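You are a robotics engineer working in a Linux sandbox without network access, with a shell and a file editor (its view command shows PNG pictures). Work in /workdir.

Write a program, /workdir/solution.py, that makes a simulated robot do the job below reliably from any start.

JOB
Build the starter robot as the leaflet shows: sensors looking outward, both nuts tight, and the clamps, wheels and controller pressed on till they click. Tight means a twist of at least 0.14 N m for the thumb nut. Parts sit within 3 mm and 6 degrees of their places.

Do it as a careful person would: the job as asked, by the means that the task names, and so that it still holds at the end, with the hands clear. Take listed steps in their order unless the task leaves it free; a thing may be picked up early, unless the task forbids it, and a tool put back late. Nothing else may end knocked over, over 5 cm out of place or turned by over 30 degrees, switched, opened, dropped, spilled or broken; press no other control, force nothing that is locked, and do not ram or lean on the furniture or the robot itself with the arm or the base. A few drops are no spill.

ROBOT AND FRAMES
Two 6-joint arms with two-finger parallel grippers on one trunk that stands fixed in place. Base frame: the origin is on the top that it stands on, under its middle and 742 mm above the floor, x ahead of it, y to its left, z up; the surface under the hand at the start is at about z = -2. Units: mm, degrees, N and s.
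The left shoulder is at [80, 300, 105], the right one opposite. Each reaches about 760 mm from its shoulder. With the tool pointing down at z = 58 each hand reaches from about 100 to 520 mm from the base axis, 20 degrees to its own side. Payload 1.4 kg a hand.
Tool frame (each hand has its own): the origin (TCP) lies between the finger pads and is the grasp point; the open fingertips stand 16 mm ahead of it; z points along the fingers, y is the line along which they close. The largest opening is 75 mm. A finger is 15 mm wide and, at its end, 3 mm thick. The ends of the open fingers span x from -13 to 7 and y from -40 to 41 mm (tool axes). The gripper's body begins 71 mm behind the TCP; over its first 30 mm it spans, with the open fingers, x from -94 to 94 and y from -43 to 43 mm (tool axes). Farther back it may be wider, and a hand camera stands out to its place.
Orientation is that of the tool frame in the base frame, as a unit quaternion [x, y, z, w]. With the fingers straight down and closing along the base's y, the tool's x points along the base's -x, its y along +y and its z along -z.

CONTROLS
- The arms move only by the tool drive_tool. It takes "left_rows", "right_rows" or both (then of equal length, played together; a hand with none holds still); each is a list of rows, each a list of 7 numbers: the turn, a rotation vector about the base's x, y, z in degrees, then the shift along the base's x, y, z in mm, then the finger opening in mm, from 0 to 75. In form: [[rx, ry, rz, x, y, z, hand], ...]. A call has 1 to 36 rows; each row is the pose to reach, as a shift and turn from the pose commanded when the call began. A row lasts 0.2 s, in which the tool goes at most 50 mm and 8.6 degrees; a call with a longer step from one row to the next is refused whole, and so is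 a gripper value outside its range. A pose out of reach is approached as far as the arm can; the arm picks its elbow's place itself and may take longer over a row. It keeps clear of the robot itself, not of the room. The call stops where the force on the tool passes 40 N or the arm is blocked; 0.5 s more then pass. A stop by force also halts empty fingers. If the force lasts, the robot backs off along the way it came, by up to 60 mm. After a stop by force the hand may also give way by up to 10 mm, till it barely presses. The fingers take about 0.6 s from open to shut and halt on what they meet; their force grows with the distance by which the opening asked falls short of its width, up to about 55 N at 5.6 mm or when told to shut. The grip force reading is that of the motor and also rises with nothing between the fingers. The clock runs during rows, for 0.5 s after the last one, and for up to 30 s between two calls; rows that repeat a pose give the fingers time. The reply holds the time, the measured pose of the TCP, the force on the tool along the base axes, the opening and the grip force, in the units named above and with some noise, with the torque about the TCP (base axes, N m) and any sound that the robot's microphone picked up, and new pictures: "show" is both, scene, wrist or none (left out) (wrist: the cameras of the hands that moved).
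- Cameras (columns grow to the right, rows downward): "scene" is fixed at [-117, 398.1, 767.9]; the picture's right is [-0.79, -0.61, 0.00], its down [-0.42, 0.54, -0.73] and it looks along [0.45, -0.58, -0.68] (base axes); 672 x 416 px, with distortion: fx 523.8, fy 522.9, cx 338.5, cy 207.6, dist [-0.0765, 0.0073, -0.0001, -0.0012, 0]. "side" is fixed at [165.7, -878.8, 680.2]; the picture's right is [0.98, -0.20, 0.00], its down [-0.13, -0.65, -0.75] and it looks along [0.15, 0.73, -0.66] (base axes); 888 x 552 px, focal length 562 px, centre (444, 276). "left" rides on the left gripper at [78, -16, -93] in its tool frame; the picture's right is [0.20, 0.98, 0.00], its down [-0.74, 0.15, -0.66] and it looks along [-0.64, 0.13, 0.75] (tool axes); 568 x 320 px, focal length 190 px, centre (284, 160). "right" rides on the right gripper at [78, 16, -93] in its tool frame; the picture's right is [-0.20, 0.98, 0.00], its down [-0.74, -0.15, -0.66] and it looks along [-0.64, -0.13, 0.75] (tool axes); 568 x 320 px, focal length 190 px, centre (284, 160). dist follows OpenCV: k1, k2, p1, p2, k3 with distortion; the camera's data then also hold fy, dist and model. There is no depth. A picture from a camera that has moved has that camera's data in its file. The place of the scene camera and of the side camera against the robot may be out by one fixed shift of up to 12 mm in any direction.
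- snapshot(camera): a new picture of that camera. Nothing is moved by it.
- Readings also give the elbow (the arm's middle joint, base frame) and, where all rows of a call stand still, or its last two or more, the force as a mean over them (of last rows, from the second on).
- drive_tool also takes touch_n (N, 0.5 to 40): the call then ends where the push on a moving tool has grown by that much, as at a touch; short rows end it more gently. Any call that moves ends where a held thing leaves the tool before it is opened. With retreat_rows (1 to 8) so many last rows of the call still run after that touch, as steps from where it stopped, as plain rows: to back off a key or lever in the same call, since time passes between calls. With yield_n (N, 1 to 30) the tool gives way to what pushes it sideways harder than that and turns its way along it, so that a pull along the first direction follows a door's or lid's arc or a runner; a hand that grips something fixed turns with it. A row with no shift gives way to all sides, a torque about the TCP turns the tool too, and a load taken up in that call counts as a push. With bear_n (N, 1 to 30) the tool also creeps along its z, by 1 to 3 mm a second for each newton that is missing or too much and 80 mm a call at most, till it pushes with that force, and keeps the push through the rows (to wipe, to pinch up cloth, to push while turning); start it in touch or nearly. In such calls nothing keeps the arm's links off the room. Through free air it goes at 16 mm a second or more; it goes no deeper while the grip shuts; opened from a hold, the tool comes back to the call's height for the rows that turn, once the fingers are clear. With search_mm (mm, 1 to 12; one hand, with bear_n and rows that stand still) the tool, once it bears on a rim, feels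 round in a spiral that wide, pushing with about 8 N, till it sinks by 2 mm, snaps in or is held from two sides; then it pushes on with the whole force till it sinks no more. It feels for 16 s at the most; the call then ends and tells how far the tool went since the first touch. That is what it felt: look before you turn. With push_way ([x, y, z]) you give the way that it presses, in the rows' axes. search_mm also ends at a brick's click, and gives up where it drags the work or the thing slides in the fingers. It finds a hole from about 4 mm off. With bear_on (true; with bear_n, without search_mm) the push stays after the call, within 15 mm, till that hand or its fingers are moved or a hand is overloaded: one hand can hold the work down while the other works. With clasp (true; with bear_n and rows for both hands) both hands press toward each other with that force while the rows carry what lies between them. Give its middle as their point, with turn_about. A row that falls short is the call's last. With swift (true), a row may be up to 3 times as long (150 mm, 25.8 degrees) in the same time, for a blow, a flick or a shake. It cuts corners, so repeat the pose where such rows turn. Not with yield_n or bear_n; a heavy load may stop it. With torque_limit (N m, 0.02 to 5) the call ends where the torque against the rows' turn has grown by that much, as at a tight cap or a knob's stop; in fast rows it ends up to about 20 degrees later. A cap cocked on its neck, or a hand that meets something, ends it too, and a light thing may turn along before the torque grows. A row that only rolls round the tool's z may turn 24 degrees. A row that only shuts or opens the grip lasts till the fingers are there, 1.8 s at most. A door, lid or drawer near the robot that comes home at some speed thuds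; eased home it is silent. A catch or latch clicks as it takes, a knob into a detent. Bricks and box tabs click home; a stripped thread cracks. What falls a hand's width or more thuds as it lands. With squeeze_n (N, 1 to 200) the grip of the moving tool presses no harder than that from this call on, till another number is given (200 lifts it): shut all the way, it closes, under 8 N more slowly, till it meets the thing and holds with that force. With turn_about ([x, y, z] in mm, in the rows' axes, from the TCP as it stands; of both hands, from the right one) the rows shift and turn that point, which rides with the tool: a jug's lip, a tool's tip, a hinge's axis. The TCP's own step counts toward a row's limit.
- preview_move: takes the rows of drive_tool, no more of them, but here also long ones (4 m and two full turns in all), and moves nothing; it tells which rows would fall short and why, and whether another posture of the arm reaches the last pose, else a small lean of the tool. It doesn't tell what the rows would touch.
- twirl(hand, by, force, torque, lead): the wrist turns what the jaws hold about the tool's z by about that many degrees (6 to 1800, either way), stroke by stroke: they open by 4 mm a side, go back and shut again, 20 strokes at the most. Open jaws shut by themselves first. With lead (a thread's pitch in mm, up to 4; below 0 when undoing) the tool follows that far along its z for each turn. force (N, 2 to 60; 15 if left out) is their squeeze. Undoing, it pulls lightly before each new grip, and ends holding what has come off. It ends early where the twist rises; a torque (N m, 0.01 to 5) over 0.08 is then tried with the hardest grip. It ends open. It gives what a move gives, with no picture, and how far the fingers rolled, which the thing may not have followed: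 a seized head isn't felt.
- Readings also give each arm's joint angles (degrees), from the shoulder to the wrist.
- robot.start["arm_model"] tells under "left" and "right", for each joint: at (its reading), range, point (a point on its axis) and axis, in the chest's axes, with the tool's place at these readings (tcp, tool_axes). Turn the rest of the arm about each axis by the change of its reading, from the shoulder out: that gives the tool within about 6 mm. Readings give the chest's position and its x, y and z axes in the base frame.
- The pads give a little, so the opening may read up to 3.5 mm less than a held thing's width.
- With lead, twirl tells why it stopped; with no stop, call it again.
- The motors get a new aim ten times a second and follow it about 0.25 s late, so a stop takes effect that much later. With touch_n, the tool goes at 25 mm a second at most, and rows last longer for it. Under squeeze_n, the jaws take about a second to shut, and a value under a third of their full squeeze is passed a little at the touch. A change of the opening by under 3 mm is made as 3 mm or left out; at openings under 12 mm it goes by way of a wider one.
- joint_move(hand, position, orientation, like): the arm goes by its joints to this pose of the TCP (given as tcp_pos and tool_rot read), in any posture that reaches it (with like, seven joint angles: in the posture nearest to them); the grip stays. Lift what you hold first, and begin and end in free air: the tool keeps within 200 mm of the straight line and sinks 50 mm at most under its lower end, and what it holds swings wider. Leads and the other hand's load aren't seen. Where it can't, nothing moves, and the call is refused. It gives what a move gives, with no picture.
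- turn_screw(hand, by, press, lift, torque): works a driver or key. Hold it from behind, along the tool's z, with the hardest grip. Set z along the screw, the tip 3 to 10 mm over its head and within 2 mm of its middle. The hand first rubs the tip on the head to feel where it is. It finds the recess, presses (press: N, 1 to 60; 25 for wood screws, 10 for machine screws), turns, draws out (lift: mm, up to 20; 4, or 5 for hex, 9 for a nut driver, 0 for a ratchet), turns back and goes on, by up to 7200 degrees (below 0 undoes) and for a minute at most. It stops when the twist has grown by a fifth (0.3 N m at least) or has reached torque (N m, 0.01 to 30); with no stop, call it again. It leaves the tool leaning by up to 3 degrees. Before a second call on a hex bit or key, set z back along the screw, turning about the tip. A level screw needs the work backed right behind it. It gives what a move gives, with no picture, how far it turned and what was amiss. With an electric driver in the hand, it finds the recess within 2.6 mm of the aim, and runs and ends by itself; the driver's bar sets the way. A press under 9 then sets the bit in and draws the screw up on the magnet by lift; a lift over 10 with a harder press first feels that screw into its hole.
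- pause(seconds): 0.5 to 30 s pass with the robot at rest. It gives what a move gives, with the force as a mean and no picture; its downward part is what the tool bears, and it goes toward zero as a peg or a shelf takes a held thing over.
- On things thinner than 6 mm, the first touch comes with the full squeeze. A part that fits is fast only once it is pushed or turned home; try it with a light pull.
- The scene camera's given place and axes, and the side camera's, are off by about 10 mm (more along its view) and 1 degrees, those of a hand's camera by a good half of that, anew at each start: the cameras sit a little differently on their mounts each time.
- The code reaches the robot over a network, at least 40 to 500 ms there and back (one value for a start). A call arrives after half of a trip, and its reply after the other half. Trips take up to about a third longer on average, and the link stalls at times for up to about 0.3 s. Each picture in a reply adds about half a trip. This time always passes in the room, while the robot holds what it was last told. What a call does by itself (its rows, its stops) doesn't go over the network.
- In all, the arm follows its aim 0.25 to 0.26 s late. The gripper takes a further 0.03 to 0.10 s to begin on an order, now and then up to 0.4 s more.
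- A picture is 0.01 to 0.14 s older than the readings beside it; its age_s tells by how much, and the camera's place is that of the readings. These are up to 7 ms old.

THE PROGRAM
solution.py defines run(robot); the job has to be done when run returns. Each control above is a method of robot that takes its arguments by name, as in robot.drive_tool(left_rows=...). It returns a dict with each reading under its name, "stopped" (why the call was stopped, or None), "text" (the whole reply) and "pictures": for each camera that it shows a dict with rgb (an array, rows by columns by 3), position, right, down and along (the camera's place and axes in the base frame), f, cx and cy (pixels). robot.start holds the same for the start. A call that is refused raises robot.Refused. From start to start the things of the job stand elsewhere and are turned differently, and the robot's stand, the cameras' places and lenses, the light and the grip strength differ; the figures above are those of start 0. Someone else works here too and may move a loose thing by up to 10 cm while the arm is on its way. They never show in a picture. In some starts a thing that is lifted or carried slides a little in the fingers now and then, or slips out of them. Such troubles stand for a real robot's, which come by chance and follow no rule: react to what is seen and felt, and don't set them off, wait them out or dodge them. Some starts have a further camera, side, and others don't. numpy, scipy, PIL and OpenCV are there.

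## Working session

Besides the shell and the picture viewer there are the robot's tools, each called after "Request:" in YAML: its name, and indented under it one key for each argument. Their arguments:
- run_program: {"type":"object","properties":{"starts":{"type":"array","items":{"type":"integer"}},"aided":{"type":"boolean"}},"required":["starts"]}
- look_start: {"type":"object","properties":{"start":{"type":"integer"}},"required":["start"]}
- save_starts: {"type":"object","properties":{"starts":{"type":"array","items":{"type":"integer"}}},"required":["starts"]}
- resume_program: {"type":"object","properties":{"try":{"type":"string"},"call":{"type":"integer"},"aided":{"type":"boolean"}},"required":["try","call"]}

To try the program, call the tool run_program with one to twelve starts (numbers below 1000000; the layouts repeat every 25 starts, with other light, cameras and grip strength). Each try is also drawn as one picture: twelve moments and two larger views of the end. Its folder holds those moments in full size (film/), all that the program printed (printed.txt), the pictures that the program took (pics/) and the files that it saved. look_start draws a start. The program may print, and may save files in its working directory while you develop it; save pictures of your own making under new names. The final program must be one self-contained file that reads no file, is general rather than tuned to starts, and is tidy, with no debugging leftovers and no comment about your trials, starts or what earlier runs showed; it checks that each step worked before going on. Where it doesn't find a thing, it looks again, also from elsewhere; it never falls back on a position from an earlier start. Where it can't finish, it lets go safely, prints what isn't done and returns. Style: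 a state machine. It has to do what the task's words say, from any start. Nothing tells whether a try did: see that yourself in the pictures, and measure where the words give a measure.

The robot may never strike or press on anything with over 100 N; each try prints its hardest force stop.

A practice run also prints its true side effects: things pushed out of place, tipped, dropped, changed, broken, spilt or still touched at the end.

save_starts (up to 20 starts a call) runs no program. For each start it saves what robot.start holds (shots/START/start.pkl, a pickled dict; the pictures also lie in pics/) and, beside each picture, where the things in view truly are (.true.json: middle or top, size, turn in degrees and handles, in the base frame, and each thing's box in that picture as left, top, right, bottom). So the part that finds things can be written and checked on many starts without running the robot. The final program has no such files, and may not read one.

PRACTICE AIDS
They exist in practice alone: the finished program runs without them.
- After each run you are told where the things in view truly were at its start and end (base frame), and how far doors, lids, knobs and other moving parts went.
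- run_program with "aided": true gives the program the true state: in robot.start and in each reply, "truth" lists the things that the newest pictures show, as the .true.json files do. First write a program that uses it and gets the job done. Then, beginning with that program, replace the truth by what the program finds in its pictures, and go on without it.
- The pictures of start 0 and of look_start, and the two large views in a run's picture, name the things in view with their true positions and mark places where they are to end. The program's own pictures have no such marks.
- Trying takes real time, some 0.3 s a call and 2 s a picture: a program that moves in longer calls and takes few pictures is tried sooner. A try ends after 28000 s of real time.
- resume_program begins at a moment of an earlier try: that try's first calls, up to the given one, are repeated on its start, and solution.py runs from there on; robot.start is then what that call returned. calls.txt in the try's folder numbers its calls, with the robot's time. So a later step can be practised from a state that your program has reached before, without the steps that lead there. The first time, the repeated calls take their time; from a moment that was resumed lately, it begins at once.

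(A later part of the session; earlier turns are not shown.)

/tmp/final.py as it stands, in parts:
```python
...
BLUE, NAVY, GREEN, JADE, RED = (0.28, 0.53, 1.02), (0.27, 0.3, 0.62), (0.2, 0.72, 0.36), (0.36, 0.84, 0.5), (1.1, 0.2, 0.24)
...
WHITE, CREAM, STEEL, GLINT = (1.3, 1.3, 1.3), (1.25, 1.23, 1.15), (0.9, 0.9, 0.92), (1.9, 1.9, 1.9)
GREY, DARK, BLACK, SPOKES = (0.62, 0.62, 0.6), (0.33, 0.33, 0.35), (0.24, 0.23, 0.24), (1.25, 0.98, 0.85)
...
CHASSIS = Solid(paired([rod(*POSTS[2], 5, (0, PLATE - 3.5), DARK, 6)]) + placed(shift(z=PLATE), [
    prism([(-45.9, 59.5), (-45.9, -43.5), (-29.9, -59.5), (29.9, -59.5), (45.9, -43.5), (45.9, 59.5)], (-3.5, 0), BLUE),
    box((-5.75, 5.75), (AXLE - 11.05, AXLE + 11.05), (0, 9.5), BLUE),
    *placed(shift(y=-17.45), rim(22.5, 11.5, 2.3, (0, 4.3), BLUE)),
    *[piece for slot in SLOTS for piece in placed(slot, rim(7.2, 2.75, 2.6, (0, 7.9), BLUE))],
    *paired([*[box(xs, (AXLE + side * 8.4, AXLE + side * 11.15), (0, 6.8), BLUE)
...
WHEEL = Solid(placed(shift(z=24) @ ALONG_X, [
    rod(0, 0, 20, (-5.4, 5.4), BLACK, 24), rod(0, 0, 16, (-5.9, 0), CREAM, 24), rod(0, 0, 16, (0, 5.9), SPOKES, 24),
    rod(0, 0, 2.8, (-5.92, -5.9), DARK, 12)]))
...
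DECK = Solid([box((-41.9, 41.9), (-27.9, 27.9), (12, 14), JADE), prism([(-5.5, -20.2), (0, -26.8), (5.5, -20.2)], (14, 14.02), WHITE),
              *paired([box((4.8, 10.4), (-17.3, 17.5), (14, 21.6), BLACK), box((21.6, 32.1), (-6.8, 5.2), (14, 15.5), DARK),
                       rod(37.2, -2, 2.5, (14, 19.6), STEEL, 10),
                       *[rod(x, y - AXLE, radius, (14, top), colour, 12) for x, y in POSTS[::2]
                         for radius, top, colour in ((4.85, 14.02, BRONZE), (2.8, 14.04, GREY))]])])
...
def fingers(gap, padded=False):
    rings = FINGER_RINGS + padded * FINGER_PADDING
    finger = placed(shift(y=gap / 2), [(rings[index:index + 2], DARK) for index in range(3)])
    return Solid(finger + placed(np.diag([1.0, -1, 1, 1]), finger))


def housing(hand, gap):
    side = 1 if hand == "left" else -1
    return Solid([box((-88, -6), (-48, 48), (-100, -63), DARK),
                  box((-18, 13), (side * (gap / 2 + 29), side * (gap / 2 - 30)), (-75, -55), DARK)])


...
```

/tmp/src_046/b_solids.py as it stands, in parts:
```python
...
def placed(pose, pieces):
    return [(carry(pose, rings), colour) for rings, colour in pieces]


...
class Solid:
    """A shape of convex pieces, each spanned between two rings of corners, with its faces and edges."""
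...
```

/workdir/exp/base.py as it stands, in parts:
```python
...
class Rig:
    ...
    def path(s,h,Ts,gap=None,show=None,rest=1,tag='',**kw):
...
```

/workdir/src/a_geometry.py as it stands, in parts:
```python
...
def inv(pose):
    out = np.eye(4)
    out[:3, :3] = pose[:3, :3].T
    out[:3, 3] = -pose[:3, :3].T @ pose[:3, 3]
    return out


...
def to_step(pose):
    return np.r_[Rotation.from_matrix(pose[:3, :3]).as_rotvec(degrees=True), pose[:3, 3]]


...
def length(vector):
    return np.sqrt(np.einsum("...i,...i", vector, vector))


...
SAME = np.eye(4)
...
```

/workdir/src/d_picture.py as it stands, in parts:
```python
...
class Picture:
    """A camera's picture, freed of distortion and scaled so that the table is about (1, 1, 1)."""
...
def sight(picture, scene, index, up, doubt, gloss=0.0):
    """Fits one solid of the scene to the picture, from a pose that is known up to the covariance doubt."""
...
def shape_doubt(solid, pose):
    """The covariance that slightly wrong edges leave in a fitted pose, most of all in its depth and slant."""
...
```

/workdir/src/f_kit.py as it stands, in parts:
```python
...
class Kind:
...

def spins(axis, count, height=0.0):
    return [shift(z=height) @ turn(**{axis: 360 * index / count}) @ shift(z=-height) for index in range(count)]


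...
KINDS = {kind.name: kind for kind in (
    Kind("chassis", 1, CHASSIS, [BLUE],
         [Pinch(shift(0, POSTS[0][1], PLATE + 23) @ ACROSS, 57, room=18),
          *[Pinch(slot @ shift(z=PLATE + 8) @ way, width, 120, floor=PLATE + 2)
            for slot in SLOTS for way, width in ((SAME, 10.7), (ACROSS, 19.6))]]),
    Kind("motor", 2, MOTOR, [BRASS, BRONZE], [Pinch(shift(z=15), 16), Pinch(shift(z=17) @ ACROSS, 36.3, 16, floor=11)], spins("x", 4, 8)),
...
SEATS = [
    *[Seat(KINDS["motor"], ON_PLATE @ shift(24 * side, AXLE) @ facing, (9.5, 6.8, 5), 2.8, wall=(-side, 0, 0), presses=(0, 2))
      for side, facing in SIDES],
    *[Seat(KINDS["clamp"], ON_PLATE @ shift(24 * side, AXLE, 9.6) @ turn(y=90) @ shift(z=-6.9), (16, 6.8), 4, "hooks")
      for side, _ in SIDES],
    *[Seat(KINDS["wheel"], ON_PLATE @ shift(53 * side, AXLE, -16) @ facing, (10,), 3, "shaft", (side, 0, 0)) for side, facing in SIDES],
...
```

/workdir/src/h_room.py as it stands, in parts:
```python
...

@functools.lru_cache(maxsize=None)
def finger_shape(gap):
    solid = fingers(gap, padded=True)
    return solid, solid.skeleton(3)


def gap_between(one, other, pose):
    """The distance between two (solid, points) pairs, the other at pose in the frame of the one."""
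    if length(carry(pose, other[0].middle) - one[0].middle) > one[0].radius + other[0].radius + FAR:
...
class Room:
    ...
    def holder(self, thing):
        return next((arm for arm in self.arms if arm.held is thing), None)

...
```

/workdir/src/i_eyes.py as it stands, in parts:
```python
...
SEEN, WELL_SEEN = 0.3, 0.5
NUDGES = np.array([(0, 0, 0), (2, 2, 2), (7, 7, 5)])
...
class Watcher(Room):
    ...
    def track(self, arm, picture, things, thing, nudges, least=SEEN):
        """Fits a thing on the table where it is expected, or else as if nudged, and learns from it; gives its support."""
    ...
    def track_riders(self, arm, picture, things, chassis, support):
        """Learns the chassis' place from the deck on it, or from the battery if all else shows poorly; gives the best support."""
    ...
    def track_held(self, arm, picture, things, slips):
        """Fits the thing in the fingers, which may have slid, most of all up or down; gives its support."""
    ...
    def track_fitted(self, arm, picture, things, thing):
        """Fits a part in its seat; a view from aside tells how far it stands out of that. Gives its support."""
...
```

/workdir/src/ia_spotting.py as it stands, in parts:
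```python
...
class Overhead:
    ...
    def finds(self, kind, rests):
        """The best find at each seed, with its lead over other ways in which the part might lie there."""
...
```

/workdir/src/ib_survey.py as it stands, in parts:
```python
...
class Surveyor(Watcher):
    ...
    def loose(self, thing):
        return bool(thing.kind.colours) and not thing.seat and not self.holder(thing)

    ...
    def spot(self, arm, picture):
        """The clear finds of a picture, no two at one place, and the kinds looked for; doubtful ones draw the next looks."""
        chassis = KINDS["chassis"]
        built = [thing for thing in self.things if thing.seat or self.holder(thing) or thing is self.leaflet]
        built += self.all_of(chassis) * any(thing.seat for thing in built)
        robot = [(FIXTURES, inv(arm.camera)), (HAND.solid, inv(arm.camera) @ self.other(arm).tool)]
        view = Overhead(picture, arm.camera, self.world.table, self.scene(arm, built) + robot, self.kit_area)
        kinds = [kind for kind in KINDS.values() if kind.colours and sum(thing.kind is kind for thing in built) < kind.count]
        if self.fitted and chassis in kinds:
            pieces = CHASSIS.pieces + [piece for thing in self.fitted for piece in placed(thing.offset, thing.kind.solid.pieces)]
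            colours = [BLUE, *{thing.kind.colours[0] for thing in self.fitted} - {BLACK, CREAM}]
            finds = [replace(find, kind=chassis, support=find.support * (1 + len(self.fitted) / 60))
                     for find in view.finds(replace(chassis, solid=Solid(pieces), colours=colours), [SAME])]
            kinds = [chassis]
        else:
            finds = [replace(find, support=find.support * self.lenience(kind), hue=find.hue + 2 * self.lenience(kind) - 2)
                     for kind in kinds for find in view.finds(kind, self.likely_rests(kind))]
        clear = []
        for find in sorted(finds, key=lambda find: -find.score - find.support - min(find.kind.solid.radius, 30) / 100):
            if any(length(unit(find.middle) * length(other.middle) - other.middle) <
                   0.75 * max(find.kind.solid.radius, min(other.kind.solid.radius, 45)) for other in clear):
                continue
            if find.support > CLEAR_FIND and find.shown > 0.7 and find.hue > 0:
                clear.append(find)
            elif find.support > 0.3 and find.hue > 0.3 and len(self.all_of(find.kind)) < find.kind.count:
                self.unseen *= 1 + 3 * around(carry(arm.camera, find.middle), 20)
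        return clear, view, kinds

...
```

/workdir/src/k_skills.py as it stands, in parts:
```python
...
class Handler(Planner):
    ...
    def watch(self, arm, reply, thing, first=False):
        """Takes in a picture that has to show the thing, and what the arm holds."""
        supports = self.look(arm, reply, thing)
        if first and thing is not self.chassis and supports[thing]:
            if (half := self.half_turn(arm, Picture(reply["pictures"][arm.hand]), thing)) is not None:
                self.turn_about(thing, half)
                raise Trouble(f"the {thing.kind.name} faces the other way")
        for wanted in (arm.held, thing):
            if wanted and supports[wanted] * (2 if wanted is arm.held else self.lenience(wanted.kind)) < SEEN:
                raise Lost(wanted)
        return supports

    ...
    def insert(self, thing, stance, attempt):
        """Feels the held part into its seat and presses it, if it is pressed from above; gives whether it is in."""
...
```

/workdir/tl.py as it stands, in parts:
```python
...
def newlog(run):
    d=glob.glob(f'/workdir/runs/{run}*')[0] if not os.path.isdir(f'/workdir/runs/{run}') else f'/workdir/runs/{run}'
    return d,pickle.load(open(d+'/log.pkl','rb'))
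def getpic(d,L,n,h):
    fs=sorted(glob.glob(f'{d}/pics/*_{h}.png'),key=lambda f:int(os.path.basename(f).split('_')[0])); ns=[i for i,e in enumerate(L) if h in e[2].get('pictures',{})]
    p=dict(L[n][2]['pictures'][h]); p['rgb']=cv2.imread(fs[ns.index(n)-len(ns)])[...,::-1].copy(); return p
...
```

```bash
cd /workdir && cat src/i_eyes.py; head -12 v.py
```

```text
# ------------------------------------------------------------------ keeping track of things with the hand cameras

SEEN, WELL_SEEN = 0.3, 0.5
NUDGES = np.array([(0, 0, 0), (2, 2, 2), (7, 7, 5)])
MOUNT_SLIPS = [(0, 0, 0), *itertools.product((-4, 4), (-5, 5), (-9, 9))]
SLIPS = np.array([(0.7, 1.5, 0.8, 0.5, 0.6, 0.5, 1), (0.7, 1.5, 0.8, 2, 0.6, 2, 5), (2, 10, 2, 3, 0.6, 3, 5)])


class Watcher(Room):
    def fit_mount(self, arm, guess):
        """How well the fingers are seen in the arm's first pictures, and how the camera then sits on the hand."""
        usual, pose, firmness = inv(MOUNTS[arm.hand]), inv(guess), 1 / np.array([0.4, 0.4, 0.4, 5, 5, 10]) ** 2
        for reach, blur in ((20, 8), (14, 5), (10, 3), (6, 2), (4, 1), (3, 0.6)):
            matches = [Match(picture, [(fingers(gap), pose), (housing(arm.hand, gap), pose)], 0, up, reach)
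                       for picture, gap, up in arm.samples[len(arm.samples) > 2:]]
            for _ in range(4):
                back = restep(inv(pose))
                weight, pull = (np.mean(terms, 0) for terms in zip(*[match.pull(pose, blur) for match in matches]))
                pose = pose @ to_pose(np.linalg.solve(weight + (back.T * firmness) @ back,
                                                      pull + back.T @ (firmness * to_step(usual @ inv(pose)))))
        return np.mean([match.support(pose)[0] for match in matches]), inv(pose)

    def picture(self, arm, reply):
        """The picture of a hand's camera in a reply; the first few also tell how that camera is mounted."""
        picture = Picture(reply["pictures"][arm.hand])
        if len(arm.samples) < 6:
            arm.samples.append((picture, arm.gap, arm.camera[2, :3]))
            guesses = [arm.mount] + [MOUNTS[arm.hand] @ shift(*slip) for slip in MOUNT_SLIPS] * (len(arm.samples) < 4)
            arm.mount = max((self.fit_mount(arm, guess) for guess in guesses), key=lambda fit: fit[0])[1]
        return picture

    def in_view(self, arm, picture, farthest):
        """The things that the picture should show, the largest first."""
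        sizes = {}
        for thing in self.things:
            middle = carry(inv(arm.camera) @ self.pose(thing), thing.kind.solid.middle)
            size = thing.kind.solid.radius / max(middle[2], 1) * picture.f
            if middle[2] > 30 and length(middle) < farthest + thing.kind.solid.radius and picture.holds(picture.project(middle), -size / 2):
                sizes[thing] = size
        return sorted(sizes, key=sizes.get, reverse=True)

    def scene(self, arm, things):
        view, hand, other = inv(arm.camera), inv(arm.mount), self.other(arm)
        return ([(thing.kind.solid, view @ self.pose(thing)) for thing in things] +
                [(fingers(arm.gap), hand), (housing(arm.hand, arm.gap), hand)] + [(fingers(other.gap), view @ other.tool)] * other.busy)

    def sighting(self, arm, picture, things, thing, doubts, enough=WELL_SEEN):
        """Fits a thing under ever wider doubts till it is well seen; gives the best fit and the index of its doubt."""
        scene, which, best = self.scene(arm, things), things.index(thing), (Sighting(SAME), 0)
        for index, doubt in enumerate(doubts):
            seen = sight(picture, scene, which, arm.camera[2, :3], doubt + shape_doubt(*scene[which]), gloss=0.6)
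            if seen.count > 15 and seen.support > 1.15 * best[0].support:
                best = seen, index
            if best[0].support > enough:
                break
        return best

    def track(self, arm, picture, things, thing, nudges, least=SEEN):
        """Fits a thing on the table where it is expected, or else as if nudged, and learns from it; gives its support."""
        slopes = self.world.slopes(arm.hand, arm.joints, thing.place, self.pose(thing))
        doubt, own = slopes @ self.world.cov @ slopes.T, slopes[:, thing.place]
        seen, index = self.sighting(arm, picture, things, thing, [2 * doubt + own * nudge ** 2 @ own.T for nudge in nudges])
        if seen.support > least:
            self.world.loosen(thing.place, nudges[index])
            self.world.learn(slopes, seen.weight, seen.pull)
        return seen.support

    def track_riders(self, arm, picture, things, chassis, support):
        """Learns the chassis' place from the deck on it, or from the battery if all else shows poorly; gives the best support."""
        for rider in things:
            if rider.home and rider.kind.solid is DECK:
                seen = self.track(arm, picture, things, rider, NUDGES[:1] if support > SEEN else NUDGES)
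                if seen < SEEN < support:
                    seen = self.track(arm, picture, things, rider, NUDGES[1:], max(1.5 * seen, 0.25))
                support = max(support, seen)
            elif rider.home and rider.kind.solid is BATTERY and support < SEEN and chassis in things:
                if self.track(arm, picture, things, rider, NUDGES, WELL_SEEN) > WELL_SEEN:
                    support = max(self.track(arm, picture, things, chassis, NUDGES[1:2] / 2, SEEN / 2), SEEN)
        return support

    def track_held(self, arm, picture, things, slips):
        """Fits the thing in the fingers, which may have slid, most of all up or down; gives its support."""
        thing, up = arm.held, np.r_[0, 0, 0, arm.tool[2, :3] * (1, 0, 1)]
        thing.offset = arm.first_hold
        ways = restep(shift(z=-PAD) @ thing.offset) @ np.c_[np.eye(6), up]
        doubts = [ways * spread ** 2 @ ways.T for spread in slips]
        seen, index = self.sighting(arm, picture, things, thing, doubts, SEEN)
        if seen.support > SEEN:
            thing.offset = thing.offset @ to_pose(seen.step(thing.kind.solid, doubts[index]))
        return seen.support

    def track_fitted(self, arm, picture, things, thing):
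        """Fits a part in its seat; a view from aside tells how far it stands out of that. Gives its support."""
        way = np.r_[0, 0, 0, thing.seat.way @ thing.offset[:3, :3]]
        aside = length(np.cross(unit(carry(inv(self.pose(thing)), arm.camera[:3, 3]) - thing.kind.solid.middle), way[3:]))
        doubt = np.diag([1, 1, 1, 0.1, 0.1, 0.1]) + 3 ** 2 * min(aside / 0.45, 1) ** 4 * np.outer(way, way)
        seen, _ = self.sighting(arm, picture, things, thing, [doubt])
        if seen.support > SEEN:
            thing.offset = thing.offset @ to_pose(way * (way @ seen.step(thing.kind.solid, doubt)))
        return seen.support

    def spokes_behind(self, picture, scene, index, up):
        """Whether a wheel shows spokes on the side that should have none, or the other way round."""
        pose = scene[index][1]
        side = unit(inv(pose)[:3, 3] - WHEEL.middle)[0]
        hub = picture.project(carry(pose, HUB * (np.sign(side), 1, 1)))
        red = tones(np.maximum(picture.sample(hub[None])[0], 0))[render(scene, picture.rays(hub), up)[0] == index, 1]
        return abs(side) > 0.3 and len(red) > 30 and (np.ptp(np.percentile(red, (30, 92))) > 0.15) != (side > 0)

    def half_turn(self, arm, picture, thing):
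        """The half turn by which a close picture shows a part on the table to lie otherwise than was thought, or None."""
        things, kind = self.in_view(arm, picture, 300), thing.kind
        scene, index, up = self.scene(arm, things), things.index(thing), arm.camera[2, :3]
        pose = scene[index][1]

        def support(half):
            scene[index] = kind.solid, pose @ half
            glossy = kind.solid is NUT and (thing.offset @ half)[2, 2] < -0.9
            doubt = np.diag([0.5, 0.5, 25, 9, 9, 2]) + shape_doubt(*scene[index])
            return sight(picture, scene, index, up, doubt, gloss=0.6).support * (1.75 if glossy else 1)

        if kind.solid is WHEEL:
            return kind.about_turn if self.spokes_behind(picture, scene, index, up) else None
        rivals = [(kind.about_turn, 1.25)] * bool(kind.turned(kind.about_turn) > 90)
        rivals += [(kind.overturn, 1.06)] * bool(kind in self.upset and kind.solid in (NUT, BATTERY) and abs(thing.offset[2, 2]) > 0.9)
        return next((half for half, margin in rivals if support(half) > max(margin * support(SAME), SEEN)), None)

    def turn_about(self, thing, half):
        """Takes it that a part on the table lies turned by this half turn."""
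        pose, offset = self.pose(thing) @ half, thing.offset @ half
        thing.offset = min(thing.kind.rests, key=lambda rest: length((offset @ inv(rest))[2] * (20, 20, 20, 1) - (0, 0, 20, 0)))
        self.world.put(thing.place, pose @ inv(thing.offset), 2)

    def look(self, arm, reply, *wanted, slips=SLIPS):
        """Takes in the picture of a reply; gives the support of each thing that it tried."""
        picture = self.picture(arm, reply)
        things = self.in_view(arm, picture, 300)
        loose = [thing for thing in things if thing.kind.pinches and not thing.seat and not self.holder(thing) and thing not in wanted]
        supports = {thing: self.track_fitted(arm, picture, things, thing) if thing.seat else
                    self.track(arm, picture, things, thing, NUDGES if thing in wanted else NUDGES[:1])
                    for thing in [*wanted, *loose[:3]] if thing in things and not self.holder(thing)}
        for thing in wanted:
            if thing.kind.solid is CHASSIS:
                supports[thing] = self.track_riders(arm, picture, things, thing, supports.get(thing, 0))
        if arm.held in things:
            supports[arm.held] = self.track_held(arm, picture, things, slips)
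        return collections.defaultdict(float, supports)


# v.py RUN [-s scale] [-c cols] [-b x0,y0,x1,y1] [-n (no overlay)] call...
from tl import *
import argparse
ap=argparse.ArgumentParser(); ap.add_argument('run'); ap.add_argument('calls',nargs='+'); ap.add_argument('-s',type=float,default=2.5); ap.add_argument('-c',type=int,default=2); ap.add_argument('-b',default='174,20,394,220'); ap.add_argument('-n',action='store_true')
a=ap.parse_args(); d,L=newlog(a.run); ims=[]; bx=(0,0,568,320) if a.b=='f' else tuple(map(int,a.b.split(',')))
for c in a.calls:
    n=int(c.rstrip('n')); lk=L[n][2].get('notes',{}).get('look')
    for h in L[n][2]['pictures']:
        if h not in HANDS: continue
        sc=[]
        if lk and lk[0]==h and not a.n and not c.endswith('n'): sc=[(KINDS[k].solid,P) for k,P,_ in lk[3] if k in KINDS]+[(fingers(lk[1]),inv(lk[2]))]
        im=draw(getpic(d,L,n,h),sc,bx,a.s); cv2.putText(im,f'{n} '+(' '.join(f'{k[:4]}{v:.2f}' for k,_,v in lk[3] if v is not None) if lk else ''),(3,14),0,.45,(0,0,255),1); ims.append(im)
```

```bash
cd /workdir && python3 v.py 057_start100 -s 2.4 -b 144,0,424,220 537 538 && echo ok; cat src/d_picture.py | sed -n 60,185p
```

```text
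ok
        pixels = picture.project(seen)
        along = unit(picture.project(carry(pose, solid.on_edges(edges, shares + 0.01))) - pixels)
        across = along[:, ::-1] * (1, -1)
        owner, depth, colour = render(scene, picture.rays(np.vstack([pixels + k * across for k in (-0.05, 0.05, -0.9, 0.9)])), up)
        glared = tones(np.minimum(colour + gloss * (owner == index)[:, None], 1.5)).reshape(4, -1, 3)
        owner, depth, colour = owner.reshape(4, -1), depth.reshape(4, -1), tones(colour).reshape(4, -1, 3)
        contrast, glare = (colour[3] - colour[2]) * (1, 2, 2), (glared[3] - glared[2]) * (1, 2, 2)
        hidden = ((depth[2:] < seen[:, 2] - 4) & (owner[2:] != index)).any(0) | (depth[:2].min(0) < seen[:, 2] - 0.8)
        keep = ~hidden & picture.holds(pixels) & (length(contrast) > 0.1) & (length(colour[1] - colour[0]) > 0.05)
        self.count = int(keep.sum())
        self.points, self.pixels, self.across = points[keep], pixels[keep], across[keep]
        self.offsets, self.strengths = np.zeros((self.count, 1)), np.zeros((self.count, 1))
        self.trust = np.clip(length(contrast[keep]) / 0.8, 0.3, 1)
        if self.count:
            self.find_edges(along[keep], contrast[keep], glare[keep])

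    def find_edges(self, along, contrast, glare):
        """The strongest steps of colour across each edge point, weighed by their likeness to those expected, with or without glare."""
        steps = np.arange(-self.reach - 2, self.reach + 2.1, self.PITCH)
        line = self.pixels[:, None] + steps[:, None] * self.across[:, None]
        profile = np.maximum(sum(self.picture.sample(line + k * along[:, None]) for k in (-1, 0, 1)) / 3, 0)
        slope = length(profile[:, 4:-2] - profile[:, 2:-4])
        tone = tones(profile)
        change = (tone[:, 7:-1] - tone[:, 1:-7]) * (1, 2, 2)
        before, here, after = slope[:, :-2], slope[:, 1:-1], slope[:, 2:]
        clear = (here / (0.03 + 0.05 * profile[:, 4:-4].mean(2))) ** 2
        agreement = np.max([share * (change * unit(step)[:, None]).sum(2) / np.maximum(length(change), 0.4 * length(step)[:, None] + 1e-6)
                            for share, step in ((1, contrast), (0.9, glare))], 0)
        doubt = np.clip(0.6 - 0.8 * length(contrast)[:, None], 0.03, 1)
        strength = clear / (1 + clear) * (doubt + (1 - doubt) * np.clip(agreement, 0, 1) ** 2)
        strength *= (here > before) & (here >= after)
        strength *= here / np.maximum(ndimage.maximum_filter1d(here * (strength > 0.3), 11, axis=1), here + 1e-6)
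        places = steps[4:-4] + self.PITCH * (after - before) / np.maximum(2 * (2 * here - before - after), 1e-6)
        best = np.argsort(-strength, axis=1)[:, :2 + int(self.reach) // 2]
        self.offsets = np.clip(np.take_along_axis(places, best, 1), -self.reach, self.reach)
        self.strengths = np.take_along_axis(strength, best, 1)

    def moved(self, pose):
        """How far across itself each edge point lies with the solid at pose, and how that follows the pose."""
        seen = carry(pose, self.points)
        moves = ((self.picture.project(seen) - self.pixels) * self.across).sum(1)
        pull = np.c_[self.across, -(self.across * seen[:, :2]).sum(1) / seen[:, 2]] * (self.picture.f / seen[:, 2:])
        pull = pull @ pose[:3, :3]
        return moves, np.c_[np.cross(self.points, pull) * RAD, pull]

    def pull(self, pose, blur):
        """The normal equations (6 x 6 and 6) for a step of the pose, in its own frame, toward the edges."""
        moves, slopes = self.moved(pose)
        misses = self.offsets - moves[:, None]
        shares = self.strengths * np.exp(-0.5 * (misses / blur) ** 2)
        shares *= (self.trust / (shares.sum(1) + 0.15) / (0.7 + blur ** 2))[:, None]
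        return (slopes.T * shares.sum(1)) @ slopes, slopes.T @ (shares * misses).sum(1)

    def votes(self, moves, blur):
        """The summed support for each row of moves of the edge points."""
        steps = np.arange(-self.reach - 1, self.reach + 1.1, self.PITCH)
        table = (self.strengths[:, None] * np.exp(-0.5 * ((self.offsets[:, None] - steps[:, None]) / blur) ** 2)).max(2)
        table[:, [0, -1]] = 0
        cells = np.clip(np.rint((moves - steps[0]) / self.PITCH).astype(int), 0, len(steps) - 1)
        return table[np.arange(self.count), cells] @ self.trust

    def support(self, pose, blur=0.8):
        """The share of the edges that the picture bears out with the solid at pose: of all, and in the weakest direction."""
        misses = self.offsets - self.moved(pose)[0][:, None]
        borne = (self.strengths * np.exp(-0.5 * (misses / blur) ** 2)).max(1) * self.trust
        facing = np.cos(np.arctan2(*self.across.T) - np.arange(0, 180, 15)[:, None] * RAD) ** 4
        return borne.sum() / (self.trust.sum() + 1), (facing @ borne / (facing @ self.trust + 0.3)).min()


@dataclass
class Sighting:
    """A solid's pose in a camera, the share of its edges that was seen, and normal equations for a step from the guess."""
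    pose: np.ndarray
    support: float = 0.0
    weakest: float = 0.0
    count: int = 0
    weight: np.ndarray = None
    pull: np.ndarray = None

    def step(self, solid, doubt):
        """The likeliest step from a guess with this covariance; next to nothing is made of the solid's apparent size."""
        return doubt @ np.linalg.solve(np.eye(6) + self.weight @ (doubt + 8 * shape_doubt(solid, self.pose)), self.pull)


def sight(picture, scene, index, up, doubt, gloss=0.0):
    """Fits one solid of the scene to the picture, from a pose that is known up to the covariance doubt."""
    scene = list(scene)
    solid, guess = scene[index]
    pose, firmness = guess, np.linalg.inv(doubt + np.eye(6) * 1e-4)
    middle = carry(pose, solid.middle)
    slide = picture.f / middle[2] * np.c_[np.eye(2), -middle[:2] / middle[2]] @ pose[:3, :3] @ restep(shift(*solid.middle))[3:]
    scatter = slide @ doubt @ slide.T + np.eye(2) * 0.1
    stages = [(5, (1.8, 1.4, 1.1)), (3, (0.9, 0.7, 0.6, 0.6))]
    if np.trace(scatter) > 2:
        reach = int(min(3 * np.sqrt(np.trace(scatter)) + 2, 30))
        match = Match(picture, scene, index, up, reach, gloss)
        if match.count < 8:
            return Sighting(pose)
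        moves = np.mgrid[-reach:reach + 1:1.3, -reach:reach + 1:1.3].reshape(2, -1).T
        blur = np.clip(np.sqrt(np.trace(doubt[:3, :3])) * RAD * solid.radius * picture.f / middle[2], 1.2, 3)
        oddness = (moves @ np.linalg.inv(scatter) * moves).sum(1)
        move = moves[(match.votes(moves @ match.across.T, blur) / (1 + oddness / 30)).argmax()]
        pose = pose @ to_pose(doubt @ slide.T @ np.linalg.solve(scatter, move))
        stages = [(9, (3.5, 3, 2.5))] * int(blur > 1.5) + stages
    for reach, blurs in stages:
        scene[index] = solid, pose
        match = Match(picture, scene, index, up, reach, gloss)
        if match.count < 8:
            return Sighting(pose)
        for blur in blurs:
            weight, pull = match.pull(pose, blur)
            pose = pose @ to_pose(np.linalg.solve(weight + firmness, pull + firmness @ to_step(inv(pose) @ guess)))
    weight, pull = match.pull(pose, 0.6)
    soften = np.linalg.inv(np.eye(6) + weight @ shape_doubt(solid, pose))
    return Sighting(pose, *match.support(pose), match.count, soften @ weight, soften @ (pull + weight @ to_step(inv(guess) @ pose)))


def shape_doubt(solid, pose):
    """The covariance that slightly wrong edges leave in a fitted pose, most of all in its depth and slant."""
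    ray, share = solid.middle - inv(pose)[:3, 3], 0.6 / np.median(solid.high - solid.low)
    along, about, doubt = np.outer(unit(ray), unit(ray)), restep(shift(*-solid.middle)), np.zeros((6, 6))
    doubt[:3, :3] = (share ** 2 * (np.eye(3) - along) + (0.2 / solid.radius) ** 2 * along) / RAD ** 2
    doubt[3:, 3:] = 0.1 ** 2 * np.eye(3) + share ** 2 * np.outer(ray, ray)
    return about @ doubt @ about.T
```

View /tmp/m.png

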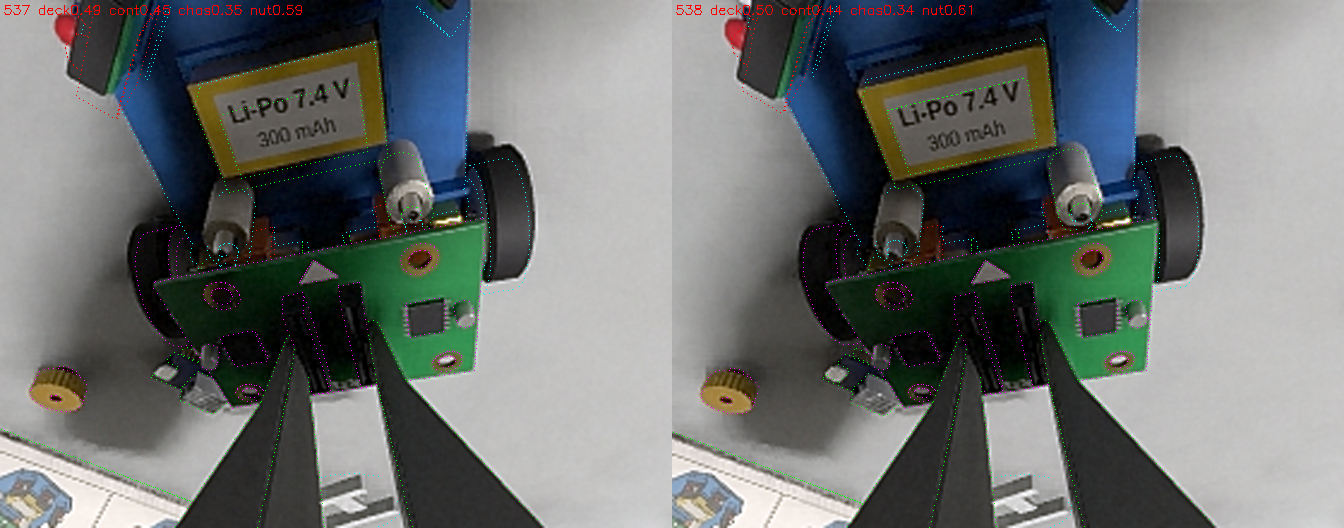

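```bash
cd /workdir && sed -n 1,125p src/b_solids.py | sed -n 38,125p; sed -n 48,60p src/d_picture.py; cat > t_cp.py <<'E'
# t_cp.py GLOB : wrong chassis locks, as told by the chassis together with its fitted parts
from tl import *
import time
for d in sorted(sum([glob.glob('runs/'+g) for g in sys.argv[1:]],[])):
    run=d[5:]; d,L=newlog(run); out=[]; cache={}; t0=time.time()
    for n,(nm,a,r) in enumerate(L):
        lk=r.get('notes',{}).get('look')
        if not lk or n%3: continue
        ch=[(P,s) for k,P,s in lk[3] if k=='chassis' and s]
        if not ch: continue
        C,s0=ch[0]; seats=[]; rest=[]
        for k,P,_ in lk[3]:
            se=[i for i,s in enumerate(SEATS) if s.kind.name==k and np.allclose(C@s.pose,P,atol=1e-3)]
            if se and k!='wheel': seats+=se
            elif k!='chassis' and length(P[:3,3])<300 and P[2,3]>30: rest.append((KINDS[k].solid,P))
        if 6 not in seats: continue
        key=tuple(sorted(seats))
        if key not in cache: cache[key]=Solid(CHASSIS.pieces+[p for i in key for p in placed(SEATS[i].pose,SEATS[i].kind.solid.pieces)])
        data=getpic(d,L,n,lk[0]); pic=Picture(data); sc=[(cache[key],C),*rest,(fingers(lk[1]),inv(lk[2])),(housing(lk[0],lk[1]),inv(lk[2]))]
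        ss=[sight(pic,sc,0,C[:3,2],np.diag([.02,.02,v,v,v,.2])+shape_doubt(*sc[0]),.6) for v in (.1,4)]
        out.append((n,len(key),s0,ss[0].support,ss[1].support,*to_step(inv(C)@ss[1].pose)[[3,4,2]]))
    o=np.array(out)
    if len(o):
        bad=o[np.hypot(o[:,5],o[:,6])>1.5]; good=o[np.hypot(o[:,5],o[:,6])<=1.5]
        print(run,len(o),'sup',np.percentile(good[:,2],(5,50)),np.percentile(good[:,3],(5,50)),'d',good[:,5:].mean(0),good[:,5:].std(0),'bad',len(bad),round(time.time()-t0),flush=True)
        print('   ',*[f'{b[0]:.0f}:{b[2]:.2f}/{b[3]:.2f}/{b[4]:.2f}({b[5]:.1f},{b[6]:.1f})' for b in bad[::max(len(bad)//7,1)]])
E
(python3 t_cp.py 057_start100 '057_start9[014]' > /tmp/a.txt 2>&1 &  python3 t_cp.py 057_start89 '057_start9[5-8]' > /tmp/b.txt 2>&1; wait); cat /tmp/a.txt /tmp/b.txt | tail -30
```

```text
def paired(pieces):
    """The pieces and their mirror image in x."""
    return pieces + placed(np.diag([-1.0, 1, 1, 1]), pieces)


class Solid:
    """A shape of convex pieces, each spanned between two rings of corners, with its faces and edges."""

    def __init__(self, pieces):
        self.pieces = pieces
        normals, offsets, colours, edges, pairs, self.first = [], [], [], [], [], [0]
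        for (low, high), colour in pieces:
            count, first = len(low), self.first[-1]
            low_next, high_next = np.roll(low, -1, 0), np.roll(high, -1, 0)
            ways = unit(np.vstack([np.cross(high_next - low, high - low_next),
                                   np.cross(low, low_next).sum(0), np.cross(high, high_next).sum(0)]))
            middles = np.vstack([(low + low_next + high + high_next) / 4, low.mean(0), high.mean(0)])
            ways *= np.sign(((middles - middles[-2:].mean(0)) * ways).sum(1))[:, None]
            sides = first + np.arange(count)
            normals.append(ways)
            offsets.append((ways * middles).sum(1))
            colours += [colour] * (count + 2)
            edges += [np.stack(ends, 1) for ends in ((low, low_next), (high, high_next), (low, high))]
            pairs += [np.c_[sides, np.full(count, first + count)], np.c_[sides, np.full(count, first + count + 1)],
                      np.c_[sides, np.roll(sides, 1)]]
            self.first.append(first + count + 2)
        self.normals, self.offsets, self.colours = np.vstack(normals), np.hstack(offsets), np.array(colours)
        self.edges, self.pairs = np.vstack(edges), np.vstack(pairs)
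        self.sharp = (self.normals[self.pairs[:, 0]] * self.normals[self.pairs[:, 1]]).sum(1) < 0.6
        self.corners = np.vstack([rings.reshape(-1, 3) for rings, _ in pieces])
        self.first_corner = np.cumsum([0] + [rings.size // 3 for rings, _ in pieces[:-1]])
        self.low, self.high = self.corners.min(0), self.corners.max(0)
        self.middle = (self.low + self.high) / 2
        self.radius = length(self.corners - self.middle).max()

    def cast(self, pose, rays):
        """For rays (x, y, 1) of a camera that sees the solid at pose: 1 / depth and the face met."""
        nearness, faces = np.zeros(len(rays)), np.zeros(len(rays), int)
        corners = carry(pose, self.corners)
        flat = corners[:, :2] / np.maximum(corners[:, 2:], 1e-3)
        some = np.flatnonzero(((rays[:, :2] > flat.min(0)) & (rays[:, :2] < flat.max(0))).all(1))
        if not len(some):
            return nearness, faces
        xs, ys = rays[some, 0], rays[some, 1]
        normals = self.normals @ pose[:3, :3].T
        offsets = self.offsets + normals @ pose[:3, 3] + 1e-9
        planes = normals / offsets[:, None]
        lows, highs = np.minimum.reduceat(flat, self.first_corner), np.maximum.reduceat(flat, self.first_corner)
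        for first, last, low, high in zip(self.first, self.first[1:], lows, highs):
            inside = some[(xs > low[0]) & (xs < high[0]) & (ys > low[1]) & (ys < high[1])]
            front = offsets[first:last] < 0
            if len(inside) and front.any():
                meets = planes[first:last] @ rays[inside].T
                entry = meets[front].min(0)
                hit = entry > np.maximum(meets[~front].max(0), nearness[inside])
                nearness[inside[hit]] = entry[hit]
                faces[inside[hit]] = first + np.flatnonzero(front)[meets[front][:, hit].argmin(0)]
        return nearness, faces

    def outline(self, pose, step):
        """Points every step (in ray units) on the edges that face the camera: their edge and share of it."""
        front = self.offsets + self.normals @ (pose[:3, :3].T @ pose[:3, 3]) < 0
        one, other = front[self.pairs].T
        ends = carry(pose, self.edges)
        shown = np.flatnonzero(((one != other) | (one & self.sharp)) & (ends[:, :, 2].min(1) > 5))
        flat = ends[shown, :, :2] / ends[shown, :, 2:]
        run = np.r_[0, np.cumsum(np.minimum(length(flat[:, 1] - flat[:, 0]), 3))]
        marks = np.arange(step / 2, run[-1], step)
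        index = np.searchsorted(run, marks) - 1
        return shown[index], (marks - run[index]) / np.diff(run)[index]

    def on_edges(self, edges, shares):
        return self.edges[edges, 0] + shares[:, None] * (self.edges[edges, 1] - self.edges[edges, 0])

    def skeleton(self, step):
        """Points every step along all edges."""
        counts = np.ceil(length(self.edges[:, 1] - self.edges[:, 0]) / step).astype(int)
        points = self.on_edges(np.repeat(np.arange(len(counts)), counts), np.hstack([np.arange(n) / n for n in counts]))
        return np.unique(points.round(1), axis=0)

    def distance(self, points, limit):
        """How near the nearest of the points comes, up to limit; under 0 inside."""
        near = points[((points > self.low - limit) & (points < self.high + limit)).all(1)]
        if not len(near):
            return limit
        return min(np.maximum.reduceat(self.normals @ near.T - self.offsets[:, None], self.first[:-1]).min(), limit)



class Match:
    """The edges that one solid of a scene should show, and the edges that the picture has near them."""

    PITCH = 0.5

    def __init__(self, picture, scene, index, up, reach, gloss=0.0):
        solid, pose = scene[index]
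        self.picture, self.reach = picture, reach
        edges, shares = solid.outline(pose, 2 / picture.f)
        points = solid.on_edges(edges, shares)
        seen = carry(pose, points)
        pixels = picture.project(seen)
057_start100 154 sup [0.42 0.52] [0.4  0.54] d [ 0.03  0.07 -0.05] [0.21 0.25 0.14] bad 58 36
    534:0.43/0.20/0.54(-0.6,-3.8) 573:0.37/0.22/0.55(-0.1,-3.9) 621:0.38/0.23/0.55(-0.0,-3.1) 660:0.42/0.23/0.54(0.1,-3.5) 717:0.39/0.55/0.55(-0.1,-2.3) 777:0.38/0.21/0.53(-0.1,-4.1) 837:0.35/0.56/0.55(-0.1,-2.2) 876:0.39/0.54/0.55(0.0,-2.2)
057_start90 77 sup [0.39 0.51] [0.42 0.5 ] d [-0.03  0.13 -0.05] [0.29 0.32 0.2 ] bad 2 18
    393:0.57/0.56/0.56(-1.6,0.9) 942:0.45/0.17/0.28(0.7,3.8)
057_start91 79 sup [0.4  0.52] [0.39 0.52] d [-0.03  0.02 -0.05] [0.3  0.32 0.21] bad 0 20
   
057_start94 103 sup [0.42 0.47] [0.42 0.49] d [-0.14  0.08 -0.02] [0.3  0.34 0.26] bad 0 27
   
057_start89 90 sup [0.34 0.42] [0.33 0.41] d [ 0.11 -0.01 -0.01] [0.33 0.44 0.31] bad 4 23
    354:0.52/0.46/0.47(-0.8,2.0) 705:0.42/0.41/0.42(0.1,-1.7) 726:0.38/0.47/0.48(2.7,-0.3) 957:0.39/0.37/0.39(2.3,1.1)
057_start95 82 sup [0.42 0.51] [0.38 0.51] d [ 0.11  0.27 -0.01] [0.42 0.35 0.27] bad 6 19
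    603:0.37/0.37/0.38(-0.6,1.9) 657:0.49/0.44/0.44(1.6,0.6) 663:0.47/0.44/0.44(1.6,0.6) 687:0.47/0.44/0.44(1.4,0.7) 843:0.40/0.37/0.36(1.3,0.7) 852:0.30/0.28/0.30(-1.6,-0.7)
057_start96 153 sup [0.31 0.49] [0.31 0.48] d [0.05 0.23 0.12] [0.35 0.4  0.22] bad 5 41
    537:0.36/0.32/0.32(-1.6,0.9) 981:0.41/0.17/0.52(0.3,8.1) 984:0.40/0.18/0.52(0.2,7.7) 1383:0.27/0.31/0.32(0.8,-1.6) 1386:0.25/0.30/0.30(0.7,-1.5)
057_start97 83 sup [0.35 0.53] [0.37 0.53] d [-0.02 -0.04  0.11] [0.36 0.3  0.24] bad 7 19
    516:0.13/0.08/0.17(1.0,3.7) 555:0.12/0.08/0.48(-0.4,6.9) 678:0.12/0.12/0.47(-0.4,7.4) 735:0.46/0.49/0.49(-1.7,1.4) 813:0.26/0.37/0.36(-2.2,-0.8) 1002:0.46/0.42/0.43(-1.9,-1.8) 1041:0.41/0.37/0.37(0.7,2.0)
057_start98 85 sup [0.38 0.52] [0.34 0.49] d [-0.02 -0.23 -0.04] [0.27 0.36 0.21] bad 1 13
    597:0.52/0.50/0.50(1.7,-0.7)
```

```bash
cd /workdir && python3 - <<'E'
import sys; sys.path.insert(0,'/workdir'); from ed import *
cut('src/i_eyes.py','    def track_riders(','    def track_held(','''    def track_chassis(self, arm, picture, things, chassis, riders):
        """Fits the chassis, first together with the parts on it once they hide much of it, and its deck; gives the best support."""
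        support = 0
        if len(riders) > 4:
            whole = replace(chassis, kind=assembly(*[rider.seat for rider in riders]))
            support = self.track(arm, picture, [whole] + [thing for thing in things if thing not in (chassis, *riders)], whole, NUDGES)
        for thing in things:
            if thing is chassis or (thing in riders and thing.kind.solid is DECK):
                support = max(support, self.track(arm, picture, things, thing, NUDGES[:1] if support > SEEN else NUDGES))
        return support

''')
cut('src/i_eyes.py','        supports = {thing: self.track_fitted(','        if arm.held in things:','''        riders = [thing for thing in self.things if thing.home and thing.kind.solid is not WHEEL and thing not in wanted]
        supports = collections.defaultdict(float)
        for thing in [*wanted, *loose[:3]]:
            if thing.kind.solid is CHASSIS and thing in wanted:
                supports[thing] = self.track_chassis(arm, picture, things, thing, riders)
            elif thing in things and thing.seat:
                supports[thing] = self.track_fitted(arm, picture, things, thing)
            elif thing in things and not self.holder(thing):
                supports[thing] = self.track(arm, picture, things, thing, NUDGES if thing in wanted else NUDGES[:1])
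''')
sub('src/i_eyes.py',"        return collections.defaultdict(float, supports)","        return supports")
sub('f','''def spins(''','''@functools.lru_cache(maxsize=None)
def assembly(*seats):
    """The chassis with the parts in these seats, as one kind of thing."""
    pieces = [piece for seat in seats for piece in placed(seat.pose, seat.kind.solid.pieces)]
    return Kind("assembly", 1, Solid(CHASSIS.pieces + pieces), [BLUE, *{seat.kind.colours[0] for seat in seats} - {BLACK, CREAM}])


def spins(''')
cut('src/ib_survey.py',"            pieces = CHASSIS.pieces + [piece for thing","            kinds = [chassis]",'''            finds = [replace(find, kind=chassis, support=find.support * (1 + len(self.fitted) / 60))
                     for find in view.finds(assembly(*[thing.seat for thing in self.fitted]), [SAME])]
''')
E
sed -n '/def look/,$p' src/i_eyes.py; cat src/l_fastening.py
```

```text
    def look(self, arm, reply, *wanted, slips=SLIPS):
        """Takes in the picture of a reply; gives the support of each thing that it tried."""
        picture = self.picture(arm, reply)
        things = self.in_view(arm, picture, 300)
        loose = [thing for thing in things if thing.kind.pinches and not thing.seat and not self.holder(thing) and thing not in wanted]
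        riders = [thing for thing in self.things if thing.home and thing.kind.solid is not WHEEL and thing not in wanted]
        supports = collections.defaultdict(float)
        for thing in [*wanted, *loose[:3]]:
            if thing.kind.solid is CHASSIS and thing in wanted:
                supports[thing] = self.track_chassis(arm, picture, things, thing, riders)
            elif thing in things and thing.seat:
                supports[thing] = self.track_fitted(arm, picture, things, thing)
            elif thing in things and not self.holder(thing):
                supports[thing] = self.track(arm, picture, things, thing, NUDGES if thing in wanted else NUDGES[:1])
        if arm.held in things:
            supports[arm.held] = self.track_held(arm, picture, things, slips)
        return supports


# ------------------------------------------------------------------ making parts fast

SNUG_TWIST, TIGHT_TWIST, THREAD = 0.11, 0.26, 6.05 * 360
LEAST_STROKES = (10, 7, 5, 4)


class Fastener(Handler):
    def squeeze_on(self, wheel):
        """Presses a wheel home between its hub and the back of its motor."""
        motors = [thing for thing in self.fitted if thing.kind is KINDS["motor"]]
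        motor = min(motors, key=lambda thing: length(apart(thing.offset, wheel.offset)[3:]))
        stance = self.stance_at(AXLE_ENDS, self.pose(motor))
        arm = stance.arm
        self.straddle(self.chassis, stance, motor.offset)
        for force in (20, 35, 55):
            if not self.clicked:
                self.touch_look(arm, arm.grip(0, squeeze_n=force, show="wrist"))
                log("  squeezed", force, arm.gap, truth(self, wheel))
        width = arm.gap + 1
        self.release(arm, width)
        self.inspect(arm, wheel)
        if width < 46 and not wheel.home:
            raise Lost(wheel)

    def press_on(self, thing):
        """Presses a part from above with the shut fingertips till it clicks, or once if it has no catch."""
        top = shift(*carry(thing.offset, thing.kind.solid.middle)[:2], carry(thing.offset, thing.kind.solid.corners)[:, 2].max())
        stance, force = self.stance_at(FINGERTIPS, self.pose(self.chassis) @ top), 24
        arm = stance.arm
        self.straddle(self.chassis, stance, top)
        lag = arm.lag
        for _ in range(3 if thing.seat.hold else 1):
            if not self.clicked:
                force = self.press(arm, thing.seat, lag, force)
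                log("  pressed", round(force), to_step(inv(self.pose(self.chassis) @ top) @ arm.tool @ shift(z=16))[3:] + (0, 0, thing.proud), truth(self, thing))
        self.inspect(arm, thing)

    def press_again(self, thing):
        """Takes hold of a part that stands proud of its seat and presses it in."""
        stance = self.stance_at(thing.kind, self.pose(thing), thing)
        arm = stance.arm
        self.straddle(self.chassis, stance, between(thing.seat.pose, thing.offset, 0.7))
        lag = arm.lag
        arm.grip(0, squeeze_n=45)
        if abs(arm.gap - stance.grasp.pinch.width) > 4:
            arm.grip(stance.gap)
            self.withdraw(arm)
            raise Lost(thing)
        self.press(arm, thing.seat, lag, 20 + 4 * thing.tries if thing.seat.snug else 12)
        thing.offset = between(thing.seat.pose, thing.offset, 0.6)
        self.release(arm, stance.grasp.pinch.width)
        self.inspect(arm, thing)

    def bracing(self, helper, nut):
        """The stance in which the helper holds the chassis down and leaves the most room over the nut, or None."""
        middle, worker = self.middle(nut), self.other(helper)
        forearm = np.linspace(middle[:2], BASE[worker.hand][:2], 8)
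        stations = [Station(self, BRACE, self.pose(self.chassis) @ spot, self.obstacles()) for spot in BRACE_SPOTS]
        for station in stations:
            hull = (station.tools[..., :3, :3] @ HAND_POINTS[::3].T + station.tools[..., :3, 3:]).swapaxes(-1, -2) - middle
            near = np.hypot(length(hull[..., :2]), 3 * np.maximum(45 - hull[..., 2], 0)).min(-1)
            wrist = length((station.tools @ WRIST)[..., None, :2] - forearm).min(-1)
            crowding = np.maximum(125 - near, 0) / 2 + np.maximum(210 - wrist, 0) / 3
            station.surcharge([crowding if arm is helper else np.inf for arm in self.arms])
        return best_stance(stations)

    def nut_tool(self, nut, angle):
        return self.pose(self.chassis) @ nut.seat.pose @ turn(z=-angle) @ ON_THREAD.tool

    def stroke(self, brace, nut):
        """The longest run of angles through which the hand that does not brace can turn the nut."""
        arm, obstacles, gap = self.other(brace.arm), self.obstacles(nut), ON_THREAD.pinch.gap
        links = link_points(brace.arm.hand, brace.arm.joints_for(brace.tool))[:-6, None]

        def clear_of_helper(tool):
            return (self.clearance(arm, tool, gap, [(HAND, brace.tool)]) > 12 and
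                    length(link_points(arm.hand, arm.joints_for(tool))[:-6] - links).min() > 120)

        def free(tool):
            return (joint_room(arm.joints_for(tool)) > 6 and self.clearance(arm, tool, gap, obstacles) > -1 and
                    clear_of_helper(tool) and clear_of_helper(tool @ shift(z=-HOVER)))

        marks = "".join("x" if free(self.nut_tool(nut, angle)) else "-" for angle in range(0, 360, 8))
        return 8 * np.arange(*max(re.finditer("x*", 2 * marks), key=lambda run: len(run[0])).span())

    def plan_turning(self, nut):
        """The brace that leaves the longest stroke, and that stroke."""
        braces = filter(None, (self.bracing(arm, nut) for arm in self.arms))
        return max(((brace, self.stroke(brace, nut)) for brace in braces), key=lambda way: len(way[1]), default=(None, []))

    def turning_cost(self, chassis):
        """How toilsome the loose nuts would be to turn with the chassis at this pose."""
        with self.world.supposing(self.chassis.place, chassis):
            strokes = [len(self.plan_turning(nut)[1]) for nut in self.fitted if nut.seat.hold == "thread" and not nut.home]
        return sum(max(150 / (stroke + 0.5) - 9, 0) for stroke in strokes)

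    def twist(self, arm, nut, angles):
        """Turns a nut through one stroke, in ever smaller steps as it comes down and grows tight, and lets go."""
        lag, angle, twists = arm.lag, angles[0], [0]
        arm.grip(0, squeeze_n=200)
        if abs(arm.gap - ON_THREAD.pinch.width) > 4:
            arm.grip(ON_THREAD.pinch.gap)
            raise Lost(nut) if self.setbacks else Trouble("the fingers missed the nut")
        while angle < angles[-1] and not nut.home:
            step = min(3 if nut.twist > SNUG_TWIST else max(THREAD - 150 - nut.screwed, 16), angles[-1] - angle)
            postures = [arm.joints_for(self.nut_tool(nut, mark)) for mark in np.linspace(angle, angle + step, int(step / 8.1) + 2)]
            arm.send([joints + lag + arm.strain(joints, self.middle(nut), (0, 0, -2)) for joints in postures])
            angle, nut.screwed, nut.twist = angle + step, nut.screwed + step, max(arm.torque[2], nut.twist - 0.02)
            twists.append(arm.torque[2])
            nut.home = np.mean(twists[-2:]) > TIGHT_TWIST
        log("  twist", len(twists) - 1, np.mean(twists[-2:]))
        arm.send([arm.joints + lag], ON_THREAD.pinch.gap)

    def turn_back(self, arm, nut, angles):
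        """Lifts the open fingers off a nut, turns them back to the start of their stroke and sets them on again."""
        over = shift(z=-15)
        marks = [arm.joints_for(arm.tool @ over)] + [arm.joints_for(self.nut_tool(nut, angle) @ over) for angle in angles[::-1]]
        marks = [joints for joints in marks[:-1] if joints[5] <= marks[0][5]] + marks[-1:]
        postures = arm.line(arm.tool @ over, 5)
        postures += [joints for pair in zip(marks, marks[1:]) for joints in postures_between(arm.hand, *pair, 48)]
        if self.touch_look(arm, arm.send(np.add(postures + marks[-1:], arm.free_lag), show="wrist"))[self.chassis] < 0.8 * SEEN:
            raise Trouble("the chassis gave way")
        arm.settle(self.nut_tool(nut, angles[0]) @ over, 4)
        arm.settle(self.nut_tool(nut, angles[0]), 2)
        log("    ", truth(self, nut))

    def screw_down(self, nut):
        """Turns a nut down stroke by stroke till it is tight, while the other hand holds the chassis."""
        brace, angles = self.plan_turning(nut)
        log("brace", brace and (brace.arm.hand, round(brace.cost)), 8 * len(angles))
        if len(angles) < LEAST_STROKES[self.slides]:
            raise Awkward("the two hands have no room at the nut")
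        helper, arm = brace.arm, self.other(brace.arm)
        self.straddle(self.chassis, brace, inv(self.pose(self.chassis)) @ brace.station.pose)
        lag, helper.busy = helper.lag, True
        helper.ease(lag + helper.strain(helper.joints, carry(helper.tool, (0, 0, 16)), (0, 0, -18)))
        self.world.loosen(self.chassis.place, 2)
        self.straddle(self.chassis, Stance(None, arm, ON_THREAD, turn(z=-angles[0]), ON_THREAD.pinch.gap), nut.seat.pose)
        braced, most = helper.tool, max(nut.screwed, THREAD) + 360
        self.twist(arm, nut, angles)
        while not nut.home and nut.screwed < most and length(apart(braced, helper.tool)[3:]) < 12:
            self.turn_back(arm, nut, angles)
            self.twist(arm, nut, angles)
        self.touch_look(arm, self.withdraw(arm))
        helper.ease(lag)
        helper.move(shift(z=20) @ helper.tool @ shift(z=-5), 5)
        self.touch_look(helper, self.withdraw(helper))
        helper.busy = False
        if nut.home:
            nut.offset = nut.seat.pose
```

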